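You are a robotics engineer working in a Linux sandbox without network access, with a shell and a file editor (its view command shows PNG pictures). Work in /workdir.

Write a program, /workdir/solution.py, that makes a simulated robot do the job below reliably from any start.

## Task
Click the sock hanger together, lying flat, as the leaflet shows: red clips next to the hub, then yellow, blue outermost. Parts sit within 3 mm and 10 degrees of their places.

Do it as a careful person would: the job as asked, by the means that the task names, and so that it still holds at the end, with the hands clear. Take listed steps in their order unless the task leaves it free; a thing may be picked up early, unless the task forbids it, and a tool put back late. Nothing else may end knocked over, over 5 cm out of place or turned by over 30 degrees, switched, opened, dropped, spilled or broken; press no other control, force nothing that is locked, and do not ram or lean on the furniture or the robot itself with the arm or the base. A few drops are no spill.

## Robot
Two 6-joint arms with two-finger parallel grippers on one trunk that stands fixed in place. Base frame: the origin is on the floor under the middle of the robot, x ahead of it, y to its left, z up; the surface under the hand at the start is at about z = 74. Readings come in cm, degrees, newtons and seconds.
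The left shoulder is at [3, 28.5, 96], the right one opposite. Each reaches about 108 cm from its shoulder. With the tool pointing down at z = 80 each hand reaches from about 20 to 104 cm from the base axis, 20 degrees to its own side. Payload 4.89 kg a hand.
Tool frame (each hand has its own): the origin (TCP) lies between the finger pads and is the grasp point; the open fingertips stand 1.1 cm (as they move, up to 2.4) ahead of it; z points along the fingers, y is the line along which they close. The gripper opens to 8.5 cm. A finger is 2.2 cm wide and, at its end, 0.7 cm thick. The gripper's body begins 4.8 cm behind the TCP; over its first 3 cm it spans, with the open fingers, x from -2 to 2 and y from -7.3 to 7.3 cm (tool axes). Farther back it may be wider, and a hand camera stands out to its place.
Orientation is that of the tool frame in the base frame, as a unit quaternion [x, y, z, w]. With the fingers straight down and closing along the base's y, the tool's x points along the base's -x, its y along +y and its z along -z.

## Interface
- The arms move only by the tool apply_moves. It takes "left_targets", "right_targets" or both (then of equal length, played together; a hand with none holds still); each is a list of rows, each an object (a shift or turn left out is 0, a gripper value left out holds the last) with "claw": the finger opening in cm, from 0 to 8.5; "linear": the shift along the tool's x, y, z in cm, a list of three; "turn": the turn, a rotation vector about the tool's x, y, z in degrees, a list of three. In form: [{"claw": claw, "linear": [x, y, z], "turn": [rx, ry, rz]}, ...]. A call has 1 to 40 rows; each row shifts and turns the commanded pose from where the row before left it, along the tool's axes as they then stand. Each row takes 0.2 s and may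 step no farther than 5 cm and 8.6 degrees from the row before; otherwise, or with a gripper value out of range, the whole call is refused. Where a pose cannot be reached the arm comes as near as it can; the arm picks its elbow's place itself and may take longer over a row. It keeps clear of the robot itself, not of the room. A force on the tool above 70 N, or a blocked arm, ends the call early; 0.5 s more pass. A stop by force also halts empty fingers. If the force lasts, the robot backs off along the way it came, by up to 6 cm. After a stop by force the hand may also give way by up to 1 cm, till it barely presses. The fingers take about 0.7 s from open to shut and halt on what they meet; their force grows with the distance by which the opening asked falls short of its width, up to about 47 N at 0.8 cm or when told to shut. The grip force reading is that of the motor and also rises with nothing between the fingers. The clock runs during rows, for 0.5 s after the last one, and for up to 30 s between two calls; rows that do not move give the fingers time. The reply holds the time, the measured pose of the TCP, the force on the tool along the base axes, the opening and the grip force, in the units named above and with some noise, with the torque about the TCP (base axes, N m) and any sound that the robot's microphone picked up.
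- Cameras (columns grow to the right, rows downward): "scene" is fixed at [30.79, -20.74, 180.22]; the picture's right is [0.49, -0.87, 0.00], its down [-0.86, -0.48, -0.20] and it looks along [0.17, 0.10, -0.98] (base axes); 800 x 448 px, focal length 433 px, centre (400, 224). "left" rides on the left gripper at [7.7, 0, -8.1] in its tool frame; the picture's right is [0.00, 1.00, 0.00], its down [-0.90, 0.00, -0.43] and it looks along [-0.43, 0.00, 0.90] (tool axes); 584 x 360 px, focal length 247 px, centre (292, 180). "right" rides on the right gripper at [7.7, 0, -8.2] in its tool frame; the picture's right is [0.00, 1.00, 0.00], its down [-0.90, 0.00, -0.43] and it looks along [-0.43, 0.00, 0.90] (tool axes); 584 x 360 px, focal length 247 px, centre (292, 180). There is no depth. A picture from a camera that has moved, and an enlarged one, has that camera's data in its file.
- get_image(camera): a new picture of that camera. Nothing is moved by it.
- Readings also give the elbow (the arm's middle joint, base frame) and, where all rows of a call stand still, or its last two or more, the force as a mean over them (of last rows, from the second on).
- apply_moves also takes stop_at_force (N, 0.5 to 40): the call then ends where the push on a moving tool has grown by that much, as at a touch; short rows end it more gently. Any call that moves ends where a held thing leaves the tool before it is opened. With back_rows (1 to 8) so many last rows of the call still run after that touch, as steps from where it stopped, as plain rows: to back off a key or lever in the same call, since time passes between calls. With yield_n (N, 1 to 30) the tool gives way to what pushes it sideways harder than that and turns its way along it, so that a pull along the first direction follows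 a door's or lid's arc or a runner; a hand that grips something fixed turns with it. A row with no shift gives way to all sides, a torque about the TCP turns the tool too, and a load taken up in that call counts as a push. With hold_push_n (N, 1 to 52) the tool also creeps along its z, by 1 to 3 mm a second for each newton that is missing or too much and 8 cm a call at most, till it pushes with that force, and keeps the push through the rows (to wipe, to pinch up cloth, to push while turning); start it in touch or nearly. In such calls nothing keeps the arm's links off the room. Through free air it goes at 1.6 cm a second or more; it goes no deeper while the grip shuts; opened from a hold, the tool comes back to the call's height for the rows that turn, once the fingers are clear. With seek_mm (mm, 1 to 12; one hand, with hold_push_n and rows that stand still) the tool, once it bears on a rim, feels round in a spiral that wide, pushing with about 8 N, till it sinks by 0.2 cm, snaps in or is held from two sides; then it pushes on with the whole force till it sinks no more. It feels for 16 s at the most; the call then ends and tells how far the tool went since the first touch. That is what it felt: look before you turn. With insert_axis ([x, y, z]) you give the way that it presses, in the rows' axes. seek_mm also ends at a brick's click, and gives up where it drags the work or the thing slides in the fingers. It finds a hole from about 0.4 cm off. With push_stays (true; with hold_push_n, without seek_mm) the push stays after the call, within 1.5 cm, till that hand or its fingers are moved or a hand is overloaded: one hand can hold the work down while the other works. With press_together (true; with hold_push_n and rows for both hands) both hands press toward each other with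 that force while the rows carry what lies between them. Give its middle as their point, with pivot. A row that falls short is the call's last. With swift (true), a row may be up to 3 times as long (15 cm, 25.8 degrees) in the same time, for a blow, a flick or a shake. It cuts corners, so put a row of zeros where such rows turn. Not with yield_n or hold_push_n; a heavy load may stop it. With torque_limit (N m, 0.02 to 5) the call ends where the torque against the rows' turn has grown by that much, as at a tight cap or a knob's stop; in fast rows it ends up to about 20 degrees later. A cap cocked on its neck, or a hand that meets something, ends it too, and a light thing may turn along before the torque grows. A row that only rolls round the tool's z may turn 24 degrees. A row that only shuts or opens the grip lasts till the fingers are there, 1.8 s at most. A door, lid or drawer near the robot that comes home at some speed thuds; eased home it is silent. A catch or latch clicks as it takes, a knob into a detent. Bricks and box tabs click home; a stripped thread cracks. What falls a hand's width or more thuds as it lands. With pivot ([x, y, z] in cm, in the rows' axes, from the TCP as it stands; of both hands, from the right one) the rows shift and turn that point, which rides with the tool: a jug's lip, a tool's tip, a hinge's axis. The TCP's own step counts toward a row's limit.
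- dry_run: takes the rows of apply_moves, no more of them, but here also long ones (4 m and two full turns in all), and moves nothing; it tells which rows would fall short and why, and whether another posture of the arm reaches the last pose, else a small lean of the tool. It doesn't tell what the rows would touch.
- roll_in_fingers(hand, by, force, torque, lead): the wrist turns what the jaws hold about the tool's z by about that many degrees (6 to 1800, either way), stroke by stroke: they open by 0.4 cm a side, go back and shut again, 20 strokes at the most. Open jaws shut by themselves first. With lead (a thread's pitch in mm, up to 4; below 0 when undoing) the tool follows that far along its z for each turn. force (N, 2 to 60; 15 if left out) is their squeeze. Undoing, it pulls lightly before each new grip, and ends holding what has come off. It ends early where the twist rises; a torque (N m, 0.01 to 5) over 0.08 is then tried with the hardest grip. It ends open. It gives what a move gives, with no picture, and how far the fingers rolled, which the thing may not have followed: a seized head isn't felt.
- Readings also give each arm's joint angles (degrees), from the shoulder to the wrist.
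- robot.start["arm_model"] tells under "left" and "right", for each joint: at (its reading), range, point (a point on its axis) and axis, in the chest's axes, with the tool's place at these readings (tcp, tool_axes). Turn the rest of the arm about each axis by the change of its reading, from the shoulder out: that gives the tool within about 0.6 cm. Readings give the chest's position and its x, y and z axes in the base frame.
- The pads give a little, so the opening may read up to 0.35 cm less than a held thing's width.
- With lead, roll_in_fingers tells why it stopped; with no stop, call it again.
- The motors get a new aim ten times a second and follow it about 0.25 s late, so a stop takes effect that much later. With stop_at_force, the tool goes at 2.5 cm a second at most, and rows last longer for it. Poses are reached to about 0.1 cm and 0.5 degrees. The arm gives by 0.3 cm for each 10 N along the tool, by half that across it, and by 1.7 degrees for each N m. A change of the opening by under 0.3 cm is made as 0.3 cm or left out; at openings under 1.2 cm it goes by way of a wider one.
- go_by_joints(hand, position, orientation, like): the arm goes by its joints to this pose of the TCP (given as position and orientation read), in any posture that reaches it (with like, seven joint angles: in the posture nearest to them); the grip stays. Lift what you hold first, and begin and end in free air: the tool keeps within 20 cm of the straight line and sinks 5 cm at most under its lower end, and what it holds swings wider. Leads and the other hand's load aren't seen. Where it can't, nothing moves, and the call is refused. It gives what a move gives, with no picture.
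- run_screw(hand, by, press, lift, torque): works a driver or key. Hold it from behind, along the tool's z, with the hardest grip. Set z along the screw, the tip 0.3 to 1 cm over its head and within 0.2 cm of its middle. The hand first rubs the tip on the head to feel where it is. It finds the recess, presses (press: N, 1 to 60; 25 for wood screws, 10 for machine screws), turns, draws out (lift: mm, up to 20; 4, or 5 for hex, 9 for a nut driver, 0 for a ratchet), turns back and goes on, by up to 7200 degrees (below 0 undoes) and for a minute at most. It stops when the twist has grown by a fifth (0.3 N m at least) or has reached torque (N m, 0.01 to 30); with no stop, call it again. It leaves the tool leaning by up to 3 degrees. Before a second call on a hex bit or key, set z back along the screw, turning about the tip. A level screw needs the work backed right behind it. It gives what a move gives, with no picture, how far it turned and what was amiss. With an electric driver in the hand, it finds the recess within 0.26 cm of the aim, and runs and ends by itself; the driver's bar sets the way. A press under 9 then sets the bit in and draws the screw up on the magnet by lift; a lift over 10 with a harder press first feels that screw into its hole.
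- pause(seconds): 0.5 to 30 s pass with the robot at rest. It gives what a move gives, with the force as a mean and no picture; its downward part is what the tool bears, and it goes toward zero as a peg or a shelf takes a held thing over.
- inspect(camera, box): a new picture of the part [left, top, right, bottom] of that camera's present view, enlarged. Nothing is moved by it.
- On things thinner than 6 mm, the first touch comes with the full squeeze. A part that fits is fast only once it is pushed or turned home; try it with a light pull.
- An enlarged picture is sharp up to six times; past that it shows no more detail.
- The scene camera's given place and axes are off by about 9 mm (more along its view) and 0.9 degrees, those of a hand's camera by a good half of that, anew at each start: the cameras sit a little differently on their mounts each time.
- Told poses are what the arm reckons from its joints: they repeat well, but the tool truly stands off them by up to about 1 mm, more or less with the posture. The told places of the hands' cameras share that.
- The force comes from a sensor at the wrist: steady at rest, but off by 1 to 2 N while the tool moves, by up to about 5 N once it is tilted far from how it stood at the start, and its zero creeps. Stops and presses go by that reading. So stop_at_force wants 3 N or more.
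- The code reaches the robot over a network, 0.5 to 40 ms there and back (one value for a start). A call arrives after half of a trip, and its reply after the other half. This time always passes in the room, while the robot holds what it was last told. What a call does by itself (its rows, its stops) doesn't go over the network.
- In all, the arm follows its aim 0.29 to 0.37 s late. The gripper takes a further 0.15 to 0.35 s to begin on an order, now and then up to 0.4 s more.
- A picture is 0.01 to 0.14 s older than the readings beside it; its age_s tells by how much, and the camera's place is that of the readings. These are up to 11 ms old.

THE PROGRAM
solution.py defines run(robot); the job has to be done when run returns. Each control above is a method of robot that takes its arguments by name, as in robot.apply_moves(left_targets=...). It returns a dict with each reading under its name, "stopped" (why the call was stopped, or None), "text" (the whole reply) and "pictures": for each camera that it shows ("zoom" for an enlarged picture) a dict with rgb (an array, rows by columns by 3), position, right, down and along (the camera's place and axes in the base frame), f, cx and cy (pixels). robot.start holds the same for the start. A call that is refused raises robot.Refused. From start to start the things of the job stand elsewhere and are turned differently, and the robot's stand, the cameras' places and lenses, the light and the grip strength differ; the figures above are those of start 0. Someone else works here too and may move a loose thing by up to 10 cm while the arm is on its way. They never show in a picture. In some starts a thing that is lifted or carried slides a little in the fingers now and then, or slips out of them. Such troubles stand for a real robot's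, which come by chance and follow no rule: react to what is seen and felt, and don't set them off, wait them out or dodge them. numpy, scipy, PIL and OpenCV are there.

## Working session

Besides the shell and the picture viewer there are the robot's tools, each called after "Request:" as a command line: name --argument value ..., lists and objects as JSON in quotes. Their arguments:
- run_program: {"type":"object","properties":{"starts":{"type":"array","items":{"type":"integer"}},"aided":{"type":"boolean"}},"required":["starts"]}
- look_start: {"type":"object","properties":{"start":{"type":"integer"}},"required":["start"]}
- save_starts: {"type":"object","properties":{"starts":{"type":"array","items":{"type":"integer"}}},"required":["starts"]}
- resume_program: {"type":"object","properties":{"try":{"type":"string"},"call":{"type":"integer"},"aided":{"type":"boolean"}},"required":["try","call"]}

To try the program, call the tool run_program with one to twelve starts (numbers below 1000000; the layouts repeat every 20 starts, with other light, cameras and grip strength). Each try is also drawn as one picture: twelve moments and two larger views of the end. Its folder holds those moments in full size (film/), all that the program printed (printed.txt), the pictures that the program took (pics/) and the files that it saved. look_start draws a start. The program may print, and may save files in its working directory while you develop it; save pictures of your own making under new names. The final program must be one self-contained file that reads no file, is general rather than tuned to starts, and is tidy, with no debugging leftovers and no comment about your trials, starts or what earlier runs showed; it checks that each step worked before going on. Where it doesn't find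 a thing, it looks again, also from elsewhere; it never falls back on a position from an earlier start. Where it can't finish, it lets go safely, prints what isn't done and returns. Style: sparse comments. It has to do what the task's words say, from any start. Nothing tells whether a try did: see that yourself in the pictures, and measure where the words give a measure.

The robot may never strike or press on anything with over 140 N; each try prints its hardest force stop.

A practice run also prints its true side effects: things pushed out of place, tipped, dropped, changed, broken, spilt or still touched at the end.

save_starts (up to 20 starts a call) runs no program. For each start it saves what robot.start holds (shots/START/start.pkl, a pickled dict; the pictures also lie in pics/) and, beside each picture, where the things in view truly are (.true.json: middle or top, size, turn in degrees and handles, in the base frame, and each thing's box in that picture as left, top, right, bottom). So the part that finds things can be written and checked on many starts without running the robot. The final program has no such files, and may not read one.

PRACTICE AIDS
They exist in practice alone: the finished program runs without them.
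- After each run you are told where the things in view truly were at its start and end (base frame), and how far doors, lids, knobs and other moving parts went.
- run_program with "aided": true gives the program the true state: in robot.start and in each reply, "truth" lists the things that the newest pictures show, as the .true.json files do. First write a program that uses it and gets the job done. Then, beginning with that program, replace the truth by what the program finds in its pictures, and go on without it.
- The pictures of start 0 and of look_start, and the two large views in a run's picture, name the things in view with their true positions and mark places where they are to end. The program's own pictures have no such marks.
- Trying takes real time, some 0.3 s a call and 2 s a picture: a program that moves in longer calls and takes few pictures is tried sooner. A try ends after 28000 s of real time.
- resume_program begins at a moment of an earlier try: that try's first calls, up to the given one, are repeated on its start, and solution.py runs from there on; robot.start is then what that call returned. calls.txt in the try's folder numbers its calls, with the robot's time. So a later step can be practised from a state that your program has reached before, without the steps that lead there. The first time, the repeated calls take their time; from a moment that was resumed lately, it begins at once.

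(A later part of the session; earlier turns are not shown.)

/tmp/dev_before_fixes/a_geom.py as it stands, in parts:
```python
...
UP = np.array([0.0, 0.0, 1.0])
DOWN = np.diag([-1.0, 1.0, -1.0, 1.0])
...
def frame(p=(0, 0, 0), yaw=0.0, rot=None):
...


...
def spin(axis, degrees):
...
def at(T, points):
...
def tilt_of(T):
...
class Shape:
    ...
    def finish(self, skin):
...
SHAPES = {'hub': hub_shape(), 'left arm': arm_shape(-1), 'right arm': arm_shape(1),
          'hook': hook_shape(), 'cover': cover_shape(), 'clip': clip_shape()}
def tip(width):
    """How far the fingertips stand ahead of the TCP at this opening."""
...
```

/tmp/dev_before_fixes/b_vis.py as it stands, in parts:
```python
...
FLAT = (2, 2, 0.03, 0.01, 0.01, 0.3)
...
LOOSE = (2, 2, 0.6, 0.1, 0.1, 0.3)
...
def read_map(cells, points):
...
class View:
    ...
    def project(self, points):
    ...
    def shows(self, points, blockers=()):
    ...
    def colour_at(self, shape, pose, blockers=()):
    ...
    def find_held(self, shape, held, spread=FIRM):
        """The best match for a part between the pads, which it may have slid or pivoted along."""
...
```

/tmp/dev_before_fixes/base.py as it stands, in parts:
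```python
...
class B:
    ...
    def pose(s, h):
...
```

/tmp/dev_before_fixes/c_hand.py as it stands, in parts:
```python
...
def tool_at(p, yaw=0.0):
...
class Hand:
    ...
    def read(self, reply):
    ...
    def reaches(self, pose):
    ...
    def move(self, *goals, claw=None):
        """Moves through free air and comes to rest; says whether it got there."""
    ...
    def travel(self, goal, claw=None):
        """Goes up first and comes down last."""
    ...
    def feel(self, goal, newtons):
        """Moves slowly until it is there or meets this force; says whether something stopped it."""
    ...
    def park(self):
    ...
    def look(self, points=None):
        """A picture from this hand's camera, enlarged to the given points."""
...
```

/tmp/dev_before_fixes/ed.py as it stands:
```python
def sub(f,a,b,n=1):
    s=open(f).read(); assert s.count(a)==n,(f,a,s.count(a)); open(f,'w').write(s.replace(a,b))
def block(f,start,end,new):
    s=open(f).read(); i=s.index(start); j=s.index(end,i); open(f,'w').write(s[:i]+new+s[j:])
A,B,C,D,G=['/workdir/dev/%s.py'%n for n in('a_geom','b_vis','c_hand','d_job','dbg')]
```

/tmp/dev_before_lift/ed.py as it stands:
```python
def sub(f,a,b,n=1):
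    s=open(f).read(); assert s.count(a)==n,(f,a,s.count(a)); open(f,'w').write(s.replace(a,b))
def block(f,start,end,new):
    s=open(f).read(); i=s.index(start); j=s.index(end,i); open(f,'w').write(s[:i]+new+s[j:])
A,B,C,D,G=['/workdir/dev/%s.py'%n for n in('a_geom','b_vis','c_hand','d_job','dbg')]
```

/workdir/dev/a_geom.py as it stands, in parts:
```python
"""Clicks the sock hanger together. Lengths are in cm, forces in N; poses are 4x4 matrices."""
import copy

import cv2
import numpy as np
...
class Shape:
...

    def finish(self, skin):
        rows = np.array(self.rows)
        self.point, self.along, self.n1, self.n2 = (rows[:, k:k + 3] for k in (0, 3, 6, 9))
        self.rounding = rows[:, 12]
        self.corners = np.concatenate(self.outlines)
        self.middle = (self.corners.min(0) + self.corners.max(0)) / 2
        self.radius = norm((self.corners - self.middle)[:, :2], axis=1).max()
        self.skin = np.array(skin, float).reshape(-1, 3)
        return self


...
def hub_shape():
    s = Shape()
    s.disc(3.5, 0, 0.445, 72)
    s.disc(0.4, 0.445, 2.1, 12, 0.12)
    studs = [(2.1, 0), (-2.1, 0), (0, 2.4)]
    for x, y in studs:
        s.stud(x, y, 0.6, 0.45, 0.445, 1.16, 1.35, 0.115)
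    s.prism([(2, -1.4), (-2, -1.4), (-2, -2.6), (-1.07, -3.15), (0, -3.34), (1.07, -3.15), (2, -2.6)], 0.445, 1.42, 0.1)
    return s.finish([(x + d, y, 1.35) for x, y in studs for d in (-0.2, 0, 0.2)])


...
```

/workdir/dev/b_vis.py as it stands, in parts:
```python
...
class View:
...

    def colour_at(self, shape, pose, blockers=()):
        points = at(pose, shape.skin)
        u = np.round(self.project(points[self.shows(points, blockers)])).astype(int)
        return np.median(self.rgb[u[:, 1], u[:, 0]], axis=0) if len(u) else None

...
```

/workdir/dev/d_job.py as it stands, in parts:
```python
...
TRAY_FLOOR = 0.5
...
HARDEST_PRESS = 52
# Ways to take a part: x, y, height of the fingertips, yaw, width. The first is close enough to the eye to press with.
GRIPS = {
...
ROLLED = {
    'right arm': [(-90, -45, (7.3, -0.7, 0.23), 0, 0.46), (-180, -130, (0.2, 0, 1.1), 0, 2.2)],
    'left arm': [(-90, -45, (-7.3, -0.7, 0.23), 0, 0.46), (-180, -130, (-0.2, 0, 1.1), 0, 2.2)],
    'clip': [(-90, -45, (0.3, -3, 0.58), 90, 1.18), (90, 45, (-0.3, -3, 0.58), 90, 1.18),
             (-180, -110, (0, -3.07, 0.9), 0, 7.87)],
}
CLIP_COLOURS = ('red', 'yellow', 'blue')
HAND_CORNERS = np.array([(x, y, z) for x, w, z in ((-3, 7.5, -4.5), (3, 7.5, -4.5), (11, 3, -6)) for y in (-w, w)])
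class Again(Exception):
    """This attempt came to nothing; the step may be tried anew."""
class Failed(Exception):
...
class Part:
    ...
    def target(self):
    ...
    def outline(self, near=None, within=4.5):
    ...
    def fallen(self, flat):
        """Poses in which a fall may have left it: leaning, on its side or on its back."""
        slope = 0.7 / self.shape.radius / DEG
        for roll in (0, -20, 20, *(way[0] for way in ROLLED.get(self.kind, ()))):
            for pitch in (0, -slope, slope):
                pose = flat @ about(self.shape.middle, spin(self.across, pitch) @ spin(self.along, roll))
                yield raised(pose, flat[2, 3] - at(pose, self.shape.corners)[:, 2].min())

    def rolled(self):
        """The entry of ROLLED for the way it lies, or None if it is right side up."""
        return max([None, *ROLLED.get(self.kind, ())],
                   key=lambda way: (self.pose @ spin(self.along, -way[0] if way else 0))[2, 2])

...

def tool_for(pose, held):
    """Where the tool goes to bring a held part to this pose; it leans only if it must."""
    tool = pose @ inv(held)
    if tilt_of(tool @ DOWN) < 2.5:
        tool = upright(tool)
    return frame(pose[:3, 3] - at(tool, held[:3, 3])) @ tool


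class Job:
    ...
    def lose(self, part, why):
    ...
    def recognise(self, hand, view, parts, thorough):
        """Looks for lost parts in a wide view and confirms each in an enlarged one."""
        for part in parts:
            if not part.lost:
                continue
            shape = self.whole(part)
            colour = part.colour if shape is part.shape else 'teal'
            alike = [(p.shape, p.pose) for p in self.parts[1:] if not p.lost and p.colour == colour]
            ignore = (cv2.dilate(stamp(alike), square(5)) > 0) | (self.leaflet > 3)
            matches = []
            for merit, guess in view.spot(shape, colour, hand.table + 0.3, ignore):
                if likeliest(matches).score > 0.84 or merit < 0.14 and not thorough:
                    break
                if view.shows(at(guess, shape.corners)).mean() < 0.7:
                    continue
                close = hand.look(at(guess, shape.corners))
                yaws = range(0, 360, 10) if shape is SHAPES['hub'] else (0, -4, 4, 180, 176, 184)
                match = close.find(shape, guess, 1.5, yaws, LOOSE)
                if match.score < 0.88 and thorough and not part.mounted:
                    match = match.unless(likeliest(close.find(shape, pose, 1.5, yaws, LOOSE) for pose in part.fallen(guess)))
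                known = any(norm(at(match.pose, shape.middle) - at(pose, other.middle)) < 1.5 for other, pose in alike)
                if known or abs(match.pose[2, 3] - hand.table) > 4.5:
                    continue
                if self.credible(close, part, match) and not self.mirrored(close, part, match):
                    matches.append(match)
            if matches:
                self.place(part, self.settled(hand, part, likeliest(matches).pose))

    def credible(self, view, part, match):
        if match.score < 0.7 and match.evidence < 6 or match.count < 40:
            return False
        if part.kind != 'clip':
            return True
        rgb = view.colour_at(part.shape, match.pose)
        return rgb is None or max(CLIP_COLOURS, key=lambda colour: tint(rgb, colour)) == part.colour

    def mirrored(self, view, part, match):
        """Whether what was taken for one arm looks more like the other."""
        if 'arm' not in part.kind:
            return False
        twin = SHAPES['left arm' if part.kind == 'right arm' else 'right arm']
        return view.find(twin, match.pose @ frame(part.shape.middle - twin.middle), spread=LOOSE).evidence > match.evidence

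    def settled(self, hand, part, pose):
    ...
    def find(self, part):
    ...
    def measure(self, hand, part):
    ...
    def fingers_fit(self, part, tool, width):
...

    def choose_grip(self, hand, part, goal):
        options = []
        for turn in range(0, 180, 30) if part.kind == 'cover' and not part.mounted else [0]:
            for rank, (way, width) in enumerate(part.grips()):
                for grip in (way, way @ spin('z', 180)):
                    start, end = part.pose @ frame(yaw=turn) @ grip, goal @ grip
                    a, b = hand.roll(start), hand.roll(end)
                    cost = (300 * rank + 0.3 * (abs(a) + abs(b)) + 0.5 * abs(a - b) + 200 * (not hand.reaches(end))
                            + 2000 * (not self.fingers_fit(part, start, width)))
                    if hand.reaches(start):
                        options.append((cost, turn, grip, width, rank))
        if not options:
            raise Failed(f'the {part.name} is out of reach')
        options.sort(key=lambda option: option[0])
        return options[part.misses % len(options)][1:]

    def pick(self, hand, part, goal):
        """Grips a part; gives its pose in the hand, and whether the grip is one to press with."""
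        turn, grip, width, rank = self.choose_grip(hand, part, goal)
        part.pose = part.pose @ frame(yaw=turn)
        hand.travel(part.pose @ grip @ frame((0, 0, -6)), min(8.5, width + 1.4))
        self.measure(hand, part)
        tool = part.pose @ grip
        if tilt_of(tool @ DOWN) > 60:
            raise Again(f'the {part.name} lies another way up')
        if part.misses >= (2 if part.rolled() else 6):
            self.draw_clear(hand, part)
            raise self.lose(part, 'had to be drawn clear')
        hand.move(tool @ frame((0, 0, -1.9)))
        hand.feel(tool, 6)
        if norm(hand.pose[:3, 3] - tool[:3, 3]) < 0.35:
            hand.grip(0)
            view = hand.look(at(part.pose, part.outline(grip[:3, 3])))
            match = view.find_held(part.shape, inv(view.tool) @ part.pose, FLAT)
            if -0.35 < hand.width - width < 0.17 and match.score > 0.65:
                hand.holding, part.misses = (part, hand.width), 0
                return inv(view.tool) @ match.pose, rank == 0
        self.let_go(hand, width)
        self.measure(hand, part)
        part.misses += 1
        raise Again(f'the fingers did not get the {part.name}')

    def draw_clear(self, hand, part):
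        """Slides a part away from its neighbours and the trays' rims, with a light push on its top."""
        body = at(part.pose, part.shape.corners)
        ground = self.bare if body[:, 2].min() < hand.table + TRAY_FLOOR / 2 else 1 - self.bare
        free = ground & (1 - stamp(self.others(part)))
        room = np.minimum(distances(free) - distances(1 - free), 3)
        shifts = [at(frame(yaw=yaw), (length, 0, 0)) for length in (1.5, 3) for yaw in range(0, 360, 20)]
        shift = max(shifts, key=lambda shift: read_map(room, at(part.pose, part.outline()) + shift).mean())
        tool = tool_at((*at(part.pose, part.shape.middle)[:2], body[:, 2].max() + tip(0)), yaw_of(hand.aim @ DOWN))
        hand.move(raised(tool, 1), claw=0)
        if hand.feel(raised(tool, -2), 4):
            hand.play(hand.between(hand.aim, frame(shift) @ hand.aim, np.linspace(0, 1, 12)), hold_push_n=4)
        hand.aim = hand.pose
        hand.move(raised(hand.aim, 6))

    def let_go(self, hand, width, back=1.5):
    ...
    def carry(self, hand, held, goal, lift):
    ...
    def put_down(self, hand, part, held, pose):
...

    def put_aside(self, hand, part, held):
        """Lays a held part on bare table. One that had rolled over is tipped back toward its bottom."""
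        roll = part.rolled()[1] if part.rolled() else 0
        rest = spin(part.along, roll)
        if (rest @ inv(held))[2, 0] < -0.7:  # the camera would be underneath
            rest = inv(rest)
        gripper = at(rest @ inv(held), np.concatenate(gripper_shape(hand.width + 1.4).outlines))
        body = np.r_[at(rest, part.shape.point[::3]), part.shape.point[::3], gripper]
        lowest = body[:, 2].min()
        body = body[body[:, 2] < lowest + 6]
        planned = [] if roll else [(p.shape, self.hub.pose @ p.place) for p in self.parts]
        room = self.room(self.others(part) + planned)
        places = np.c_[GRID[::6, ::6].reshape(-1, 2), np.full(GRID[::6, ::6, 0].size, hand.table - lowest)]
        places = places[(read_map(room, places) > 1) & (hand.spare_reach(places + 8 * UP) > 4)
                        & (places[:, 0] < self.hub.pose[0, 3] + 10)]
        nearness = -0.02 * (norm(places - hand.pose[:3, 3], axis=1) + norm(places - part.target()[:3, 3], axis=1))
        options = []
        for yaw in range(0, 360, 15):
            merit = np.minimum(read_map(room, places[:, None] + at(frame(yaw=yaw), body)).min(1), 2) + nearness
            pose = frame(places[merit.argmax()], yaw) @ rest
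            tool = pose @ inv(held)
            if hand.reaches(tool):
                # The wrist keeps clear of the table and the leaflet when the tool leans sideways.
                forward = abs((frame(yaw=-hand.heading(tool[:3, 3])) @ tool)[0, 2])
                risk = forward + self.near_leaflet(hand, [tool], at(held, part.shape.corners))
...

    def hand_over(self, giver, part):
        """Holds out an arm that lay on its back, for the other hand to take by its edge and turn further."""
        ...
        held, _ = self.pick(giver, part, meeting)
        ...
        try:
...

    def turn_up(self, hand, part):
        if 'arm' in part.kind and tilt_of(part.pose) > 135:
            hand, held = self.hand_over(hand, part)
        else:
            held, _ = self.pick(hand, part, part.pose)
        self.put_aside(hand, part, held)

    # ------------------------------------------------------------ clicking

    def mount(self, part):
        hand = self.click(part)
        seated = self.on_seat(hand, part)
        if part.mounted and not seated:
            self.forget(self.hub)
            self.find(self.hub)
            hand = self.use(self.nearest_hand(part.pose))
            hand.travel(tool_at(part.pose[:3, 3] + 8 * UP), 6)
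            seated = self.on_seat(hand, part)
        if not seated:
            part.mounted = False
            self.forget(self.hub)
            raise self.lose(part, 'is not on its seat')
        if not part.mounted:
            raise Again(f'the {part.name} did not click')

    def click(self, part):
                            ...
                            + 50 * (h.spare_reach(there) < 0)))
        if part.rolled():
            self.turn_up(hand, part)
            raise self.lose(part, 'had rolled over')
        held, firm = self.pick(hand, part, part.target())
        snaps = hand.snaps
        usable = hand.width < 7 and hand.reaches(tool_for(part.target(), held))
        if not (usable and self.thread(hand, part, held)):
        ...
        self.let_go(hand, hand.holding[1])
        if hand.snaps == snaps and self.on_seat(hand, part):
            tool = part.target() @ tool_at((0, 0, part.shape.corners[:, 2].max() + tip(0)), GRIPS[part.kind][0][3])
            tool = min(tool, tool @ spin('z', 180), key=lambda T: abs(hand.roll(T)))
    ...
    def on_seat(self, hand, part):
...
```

```bash
cd /workdir; cp -r dev /tmp/dev_before_grip_table; cat > /tmp/e3.py <<'EOF'
exec(open('/workdir/dev/ed.py').read())
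import re
sub(A,"import copy\n","import copy\nfrom collections import namedtuple\n")
sub(A,"def finish(self, skin):","def finish(self):")
sub(A,"        self.skin = np.array(skin, float).reshape(-1, 3)\n","")
s=open(A).read(); s=re.sub(r"return s\.finish\(.*\)\n","return s.finish()\n",s); open(A,'w').write(s)
sub(A,"""    studs = [(2.1, 0), (-2.1, 0), (0, 2.4)]
    for x, y in studs:
""","""    for x, y in ((2.1, 0), (-2.1, 0), (0, 2.4)):
""")
sub(B,"""    def colour_at(self, shape, pose, blockers=()):
        points = at(pose, shape.skin)
        u = np.round(self.project(points[self.shows(points, blockers)])).astype(int)
""","""    def colour_at(self, points):
        u = np.round(self.project(points[self.shows(points)])).astype(int)
""")
block(D,"# Ways to take a part","CLIP_COLOURS =","""OFFERED = -130  # the roll at which an arm that lay on its back goes from hand to hand

# Ways to take a part, the best first; the very first is close enough to the eye to press with. A part that has
# rolled about its length is taken as it is lying, and turned back as far as the roll for leaving it.
Grip = namedtuple('Grip', 'fingertips yaw width lying leaving', defaults=(0, 0))
GRIPS = {
    'hub': [Grip((0, 0, 0.6), 90, 5.4), Grip((0, -2.2, 0.6), 90, 4.0)],
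    'right arm': [Grip((1.3, 0, 0.6), 0, 2.2), Grip((7.25, 0.7, 0.62), 0, 0.76), Grip((11.75, 0.7, 0.62), 0, 0.76),
                  Grip((7.3, -0.7, 0.23), 0, 0.46, -90, -45),
                  Grip((0.2, 0, 1.1), 0, 2.2, -180, OFFERED), Grip((7.3, -0.26, 0.9), 0, 2.7, -180, -180)],
    'hook': [Grip((0, 0.5, 0.6), 90, 2.3), Grip((0, 3.0, 0.3), 90, 1.0), Grip((2.45, 7.2, 0.3), 90, 0.9)],
    'cover': [Grip((0, 0, 0.25), 90, 5.4)],
    'clip': [Grip((0, -0.5, 0.6), 90, 1.8), Grip((0, -3.4, 0.4), 90, 1.8), Grip((0, -3.07, 0.3), 0, 7.87),
             Grip((0.3, -3, 0.58), 90, 1.18, -90, -45), Grip((-0.3, -3, 0.58), 90, 1.18, 90, 45),
             Grip((0, -3.07, 0.9), 0, 7.87, -180, -110),
             Grip((0, -3.4, 0.7), 90, 1.8, -180, -180), Grip((0, -0.3, 0.9), 90, 1.8, -180, -180)],
}
GRIPS['left arm'] = [grip._replace(fingertips=np.multiply(grip.fingertips, (-1, 1, 1))) for grip in GRIPS['right arm']]
""")
sub(D,"for roll in (0, -20, 20, *(way[0] for way in ROLLED.get(self.kind, ()))):","for roll in sorted({-20, 20, *(grip.lying for grip in GRIPS[self.kind])}):")
block(D,"    def rolled(self):","def tool_for(",'''    def lying(self):
        """Its roll about its length, to the nearest face that it can rest on."""
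        return max((grip.lying for grip in GRIPS[self.kind]), key=lambda roll: (self.pose @ spin(self.along, -roll))[2, 2])

    def grips(self):
        return [grip for grip in GRIPS[self.kind] if grip.lying == self.lying()]

    def tool(self, grip):
        """The tool's pose for a grip, in the part's frame."""
        turn = spin(self.along, grip.lying)
        return inv(turn) @ tool_at(at(turn, grip.fingertips) + tip(grip.width) * UP, grip.yaw)


''')
sub(D,"yaws = range(0, 360, 10) if shape is SHAPES['hub'] else (0, -4, 4, 180, 176, 184)",
      "yaws = range(0, 360, 10) if shape is SHAPES['hub'] else [*range(-4, 5, 2), *range(176, 185, 2)]")
sub(D,"        rgb = view.colour_at(part.shape, match.pose)\n",
"""        legs = at(match.pose, [(x, y, 0.6) for x in (-0.6, 0.6) for y in (0.6, -0.7, -2.5, -3.5, -4.5)])
        rgb = view.colour_at(legs + 0.55 * UP)
""")
sub(D,"""        return view.find(twin, match.pose @ frame(part.shape.middle - twin.middle), spread=LOOSE).evidence > match.evidence
""","""        guesses = [match.pose @ frame(part.shape.middle) @ turn @ frame(-twin.middle)
                   for turn in (np.eye(4), *(spin(axis, 180) for axis in 'xyz'))]
        return any(view.find(twin, guess, spread=LOOSE).evidence > match.evidence for guess in guesses)
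""")
block(D,"    def choose_grip(","    def draw_clear(",'''    def choose_grip(self, hand, part, goal):
        options = []
        for turn in range(0, 180, 30) if part.kind == 'cover' and not part.mounted else [0]:
            for rank, grip in enumerate(part.grips()):
                for way in (part.tool(grip), part.tool(grip) @ spin('z', 180)):
                    start, end = part.pose @ frame(yaw=turn) @ way, goal @ way
                    a, b = hand.roll(start), hand.roll(end)
                    cost = (300 * rank + 0.3 * (abs(a) + abs(b)) + 0.5 * abs(a - b) + 200 * (not hand.reaches(end))
                            + 2000 * (not self.fingers_fit(part, start, grip.width)))
                    if hand.reaches(start):
                        options.append((cost, turn, grip, way))
        if not options:
            raise Failed(f'the {part.name} is out of reach')
        options.sort(key=lambda option: option[0])
        return options[part.misses % len(options)][1:]

    def pick(self, hand, part, goal):
        """Takes a part so that it can be brought to the goal; gives its pose in the hand, and the grip."""
        turn, grip, way = self.choose_grip(hand, part, goal)
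        part.pose = part.pose @ frame(yaw=turn)
        hand.travel(part.pose @ way @ frame((0, 0, -6)), min(8.5, grip.width + 1.4))
        self.measure(hand, part)
        tool = part.pose @ way
        if tilt_of(tool @ DOWN) > 60:
            raise Again(f'the {part.name} lies another way up')
        if part.misses >= 2 * len(part.grips()):
            self.draw_clear(hand, part)
            raise self.lose(part, 'had to be drawn clear')
        hand.move(tool @ frame((0, 0, -1.9)))
        hand.feel(tool, 6)
        if norm(hand.pose[:3, 3] - tool[:3, 3]) < 0.35:
            hand.grip(0)
            view = hand.look(at(part.pose, part.outline(way[:3, 3])))
            match = view.find_held(part.shape, inv(view.tool) @ part.pose, FLAT)
            if -0.35 < hand.width - grip.width < 0.17 and match.score > 0.65:
                hand.holding, part.misses = (part, hand.width), 0
                return inv(view.tool) @ match.pose, grip
        self.let_go(hand, grip.width)
        self.measure(hand, part)
        part.misses += 1
        raise Again(f'the fingers did not get the {part.name}')

''')
sub(D,"""        ground = self.bare if body[:, 2].min() < hand.table + TRAY_FLOOR / 2 else 1 - self.bare
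""","""        low = body[body[:, 2].argmin()]
        ground = self.bare if low[2] < hand.table + TRAY_FLOOR / 2 or read_map(self.bare, low) else 1 - self.bare
""")
sub(D,'''    def put_aside(self, hand, part, held):
        """Lays a held part on bare table. One that had rolled over is tipped back toward its bottom."""
        roll = part.rolled()[1] if part.rolled() else 0
''','''    def put_aside(self, hand, part, held, roll=0):
        """Leaves a held part on bare table, with this roll about its length."""
''')
block(D,"    def hand_over(","    # ------------------------------------------------------------ clicking",'''    def turn_up(self, hand, part):
        """Brings a part that has rolled over nearer to lying on its bottom."""
        meeting = frame((self.hub.pose[0, 3] - 6, 0, hand.table + 6), 90 + 90 * hand.side)
        meeting = meeting @ spin(part.along, OFFERED) @ frame(-part.shape.middle)
        held, grip = self.pick(hand, part, meeting if part.grips()[0].leaving == OFFERED else part.pose)
        if grip.leaving == OFFERED:
            giver, hand = hand, next(other for other in self.hands if other is not hand)
            held, grip = self.hand_over(giver, hand, held, meeting)
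        self.put_aside(hand, part, held, grip.leaving)

    def hand_over(self, giver, taker, held, meeting):
        part = giver.holding[0]
        self.carry(giver, held, meeting @ inv(held), part.lift)
        source, part.pose = part.pose, giver.pose @ held
        try:
            taken = self.pick(taker, part, part.pose)
        except Again:
            taker.park()
            self.put_down(giver, part, held, source)
            raise
        self.let_go(giver, giver.width, back=12)
        giver.park()
        return taken

''')
sub(D,"        if part.rolled():\n            self.turn_up","        if part.lying():\n            self.turn_up")
sub(D,"""        held, firm = self.pick(hand, part, part.target())
        snaps = hand.snaps
        usable = hand.width < 7 and""","""        held, grip = self.pick(hand, part, part.target())
        firm, snaps = grip is GRIPS[part.kind][0], hand.snaps
        usable = grip.width < 7 and""")
sub(D,"""        if hand.snaps == snaps and self.on_seat(hand, part):
""","""        if part.kind == 'clip' and not firm:
            part.pose = part.target()
            raise Again(f'the {part.name} is to be taken by its eye')
        if hand.snaps == snaps and self.on_seat(hand, part):
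""")
sub(D,"GRIPS[part.kind][0][3])","GRIPS[part.kind][0].yaw)")
EOF
python3 /tmp/e3.py; grep -n "rolled()\|ROLLED\|skin" dev/[abcd]_*.py; ./mk.sh final; sed -n '/def click/,/def vantage/p' dev/d_job.py
```

```text
1294 solution.py
    def click(self, part):
        """Fetches a part and presses it onto its stud; gives the hand that did it."""
        if part.lost:  # the hanger may have moved with it
            self.forget(self.hub)
        self.find(self.hub)
        self.find(part)
        self.make_room(self.hands, part)
        here, there = part.pose[:3, 3] + 8 * UP, part.target()[:3, 3] + 6 * UP
        hand = self.use(min(self.hands, key=lambda h: norm(here - h.base) + 100 * (h.spare_reach(here) < 0)
                            + 50 * (h.spare_reach(there) < 0)))
        if part.lying():
            self.turn_up(hand, part)
            raise self.lose(part, 'had rolled over')
        held, grip = self.pick(hand, part, part.target())
        firm, snaps = grip is GRIPS[part.kind][0], hand.snaps
        usable = grip.width < 7 and hand.reaches(tool_for(part.target(), held))
        if not (usable and self.thread(hand, part, held)):
            self.put_aside(hand, part, held)
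            raise self.lose(part, 'needs another grip')
        if 'arm' in part.kind:
            self.straighten(hand, part, held)
        if firm:
            self.press(hand, snaps)
        self.let_go(hand, hand.holding[1])
        if part.kind == 'clip' and not firm:
            part.pose = part.target()
            raise Again(f'the {part.name} is to be taken by its eye')
        if hand.snaps == snaps and self.on_seat(hand, part):
            tool = part.target() @ tool_at((0, 0, part.shape.corners[:, 2].max() + tip(0)), GRIPS[part.kind][0].yaw)
            tool = min(tool, tool @ spin('z', 180), key=lambda T: abs(hand.roll(T)))
            hand.travel(raised(tool, 1.4), 0)
            hand.feel(raised(tool, -0.3), 6)
            if hand.pose[2, 3] - tool[2, 3] < 0.35:
                self.press(hand, snaps)
            hand.move(raised(tool, 5))
            hand.grip(6)
        part.mounted = hand.snaps > snaps
        return hand

    def vantage(self, hand, part, held):
```

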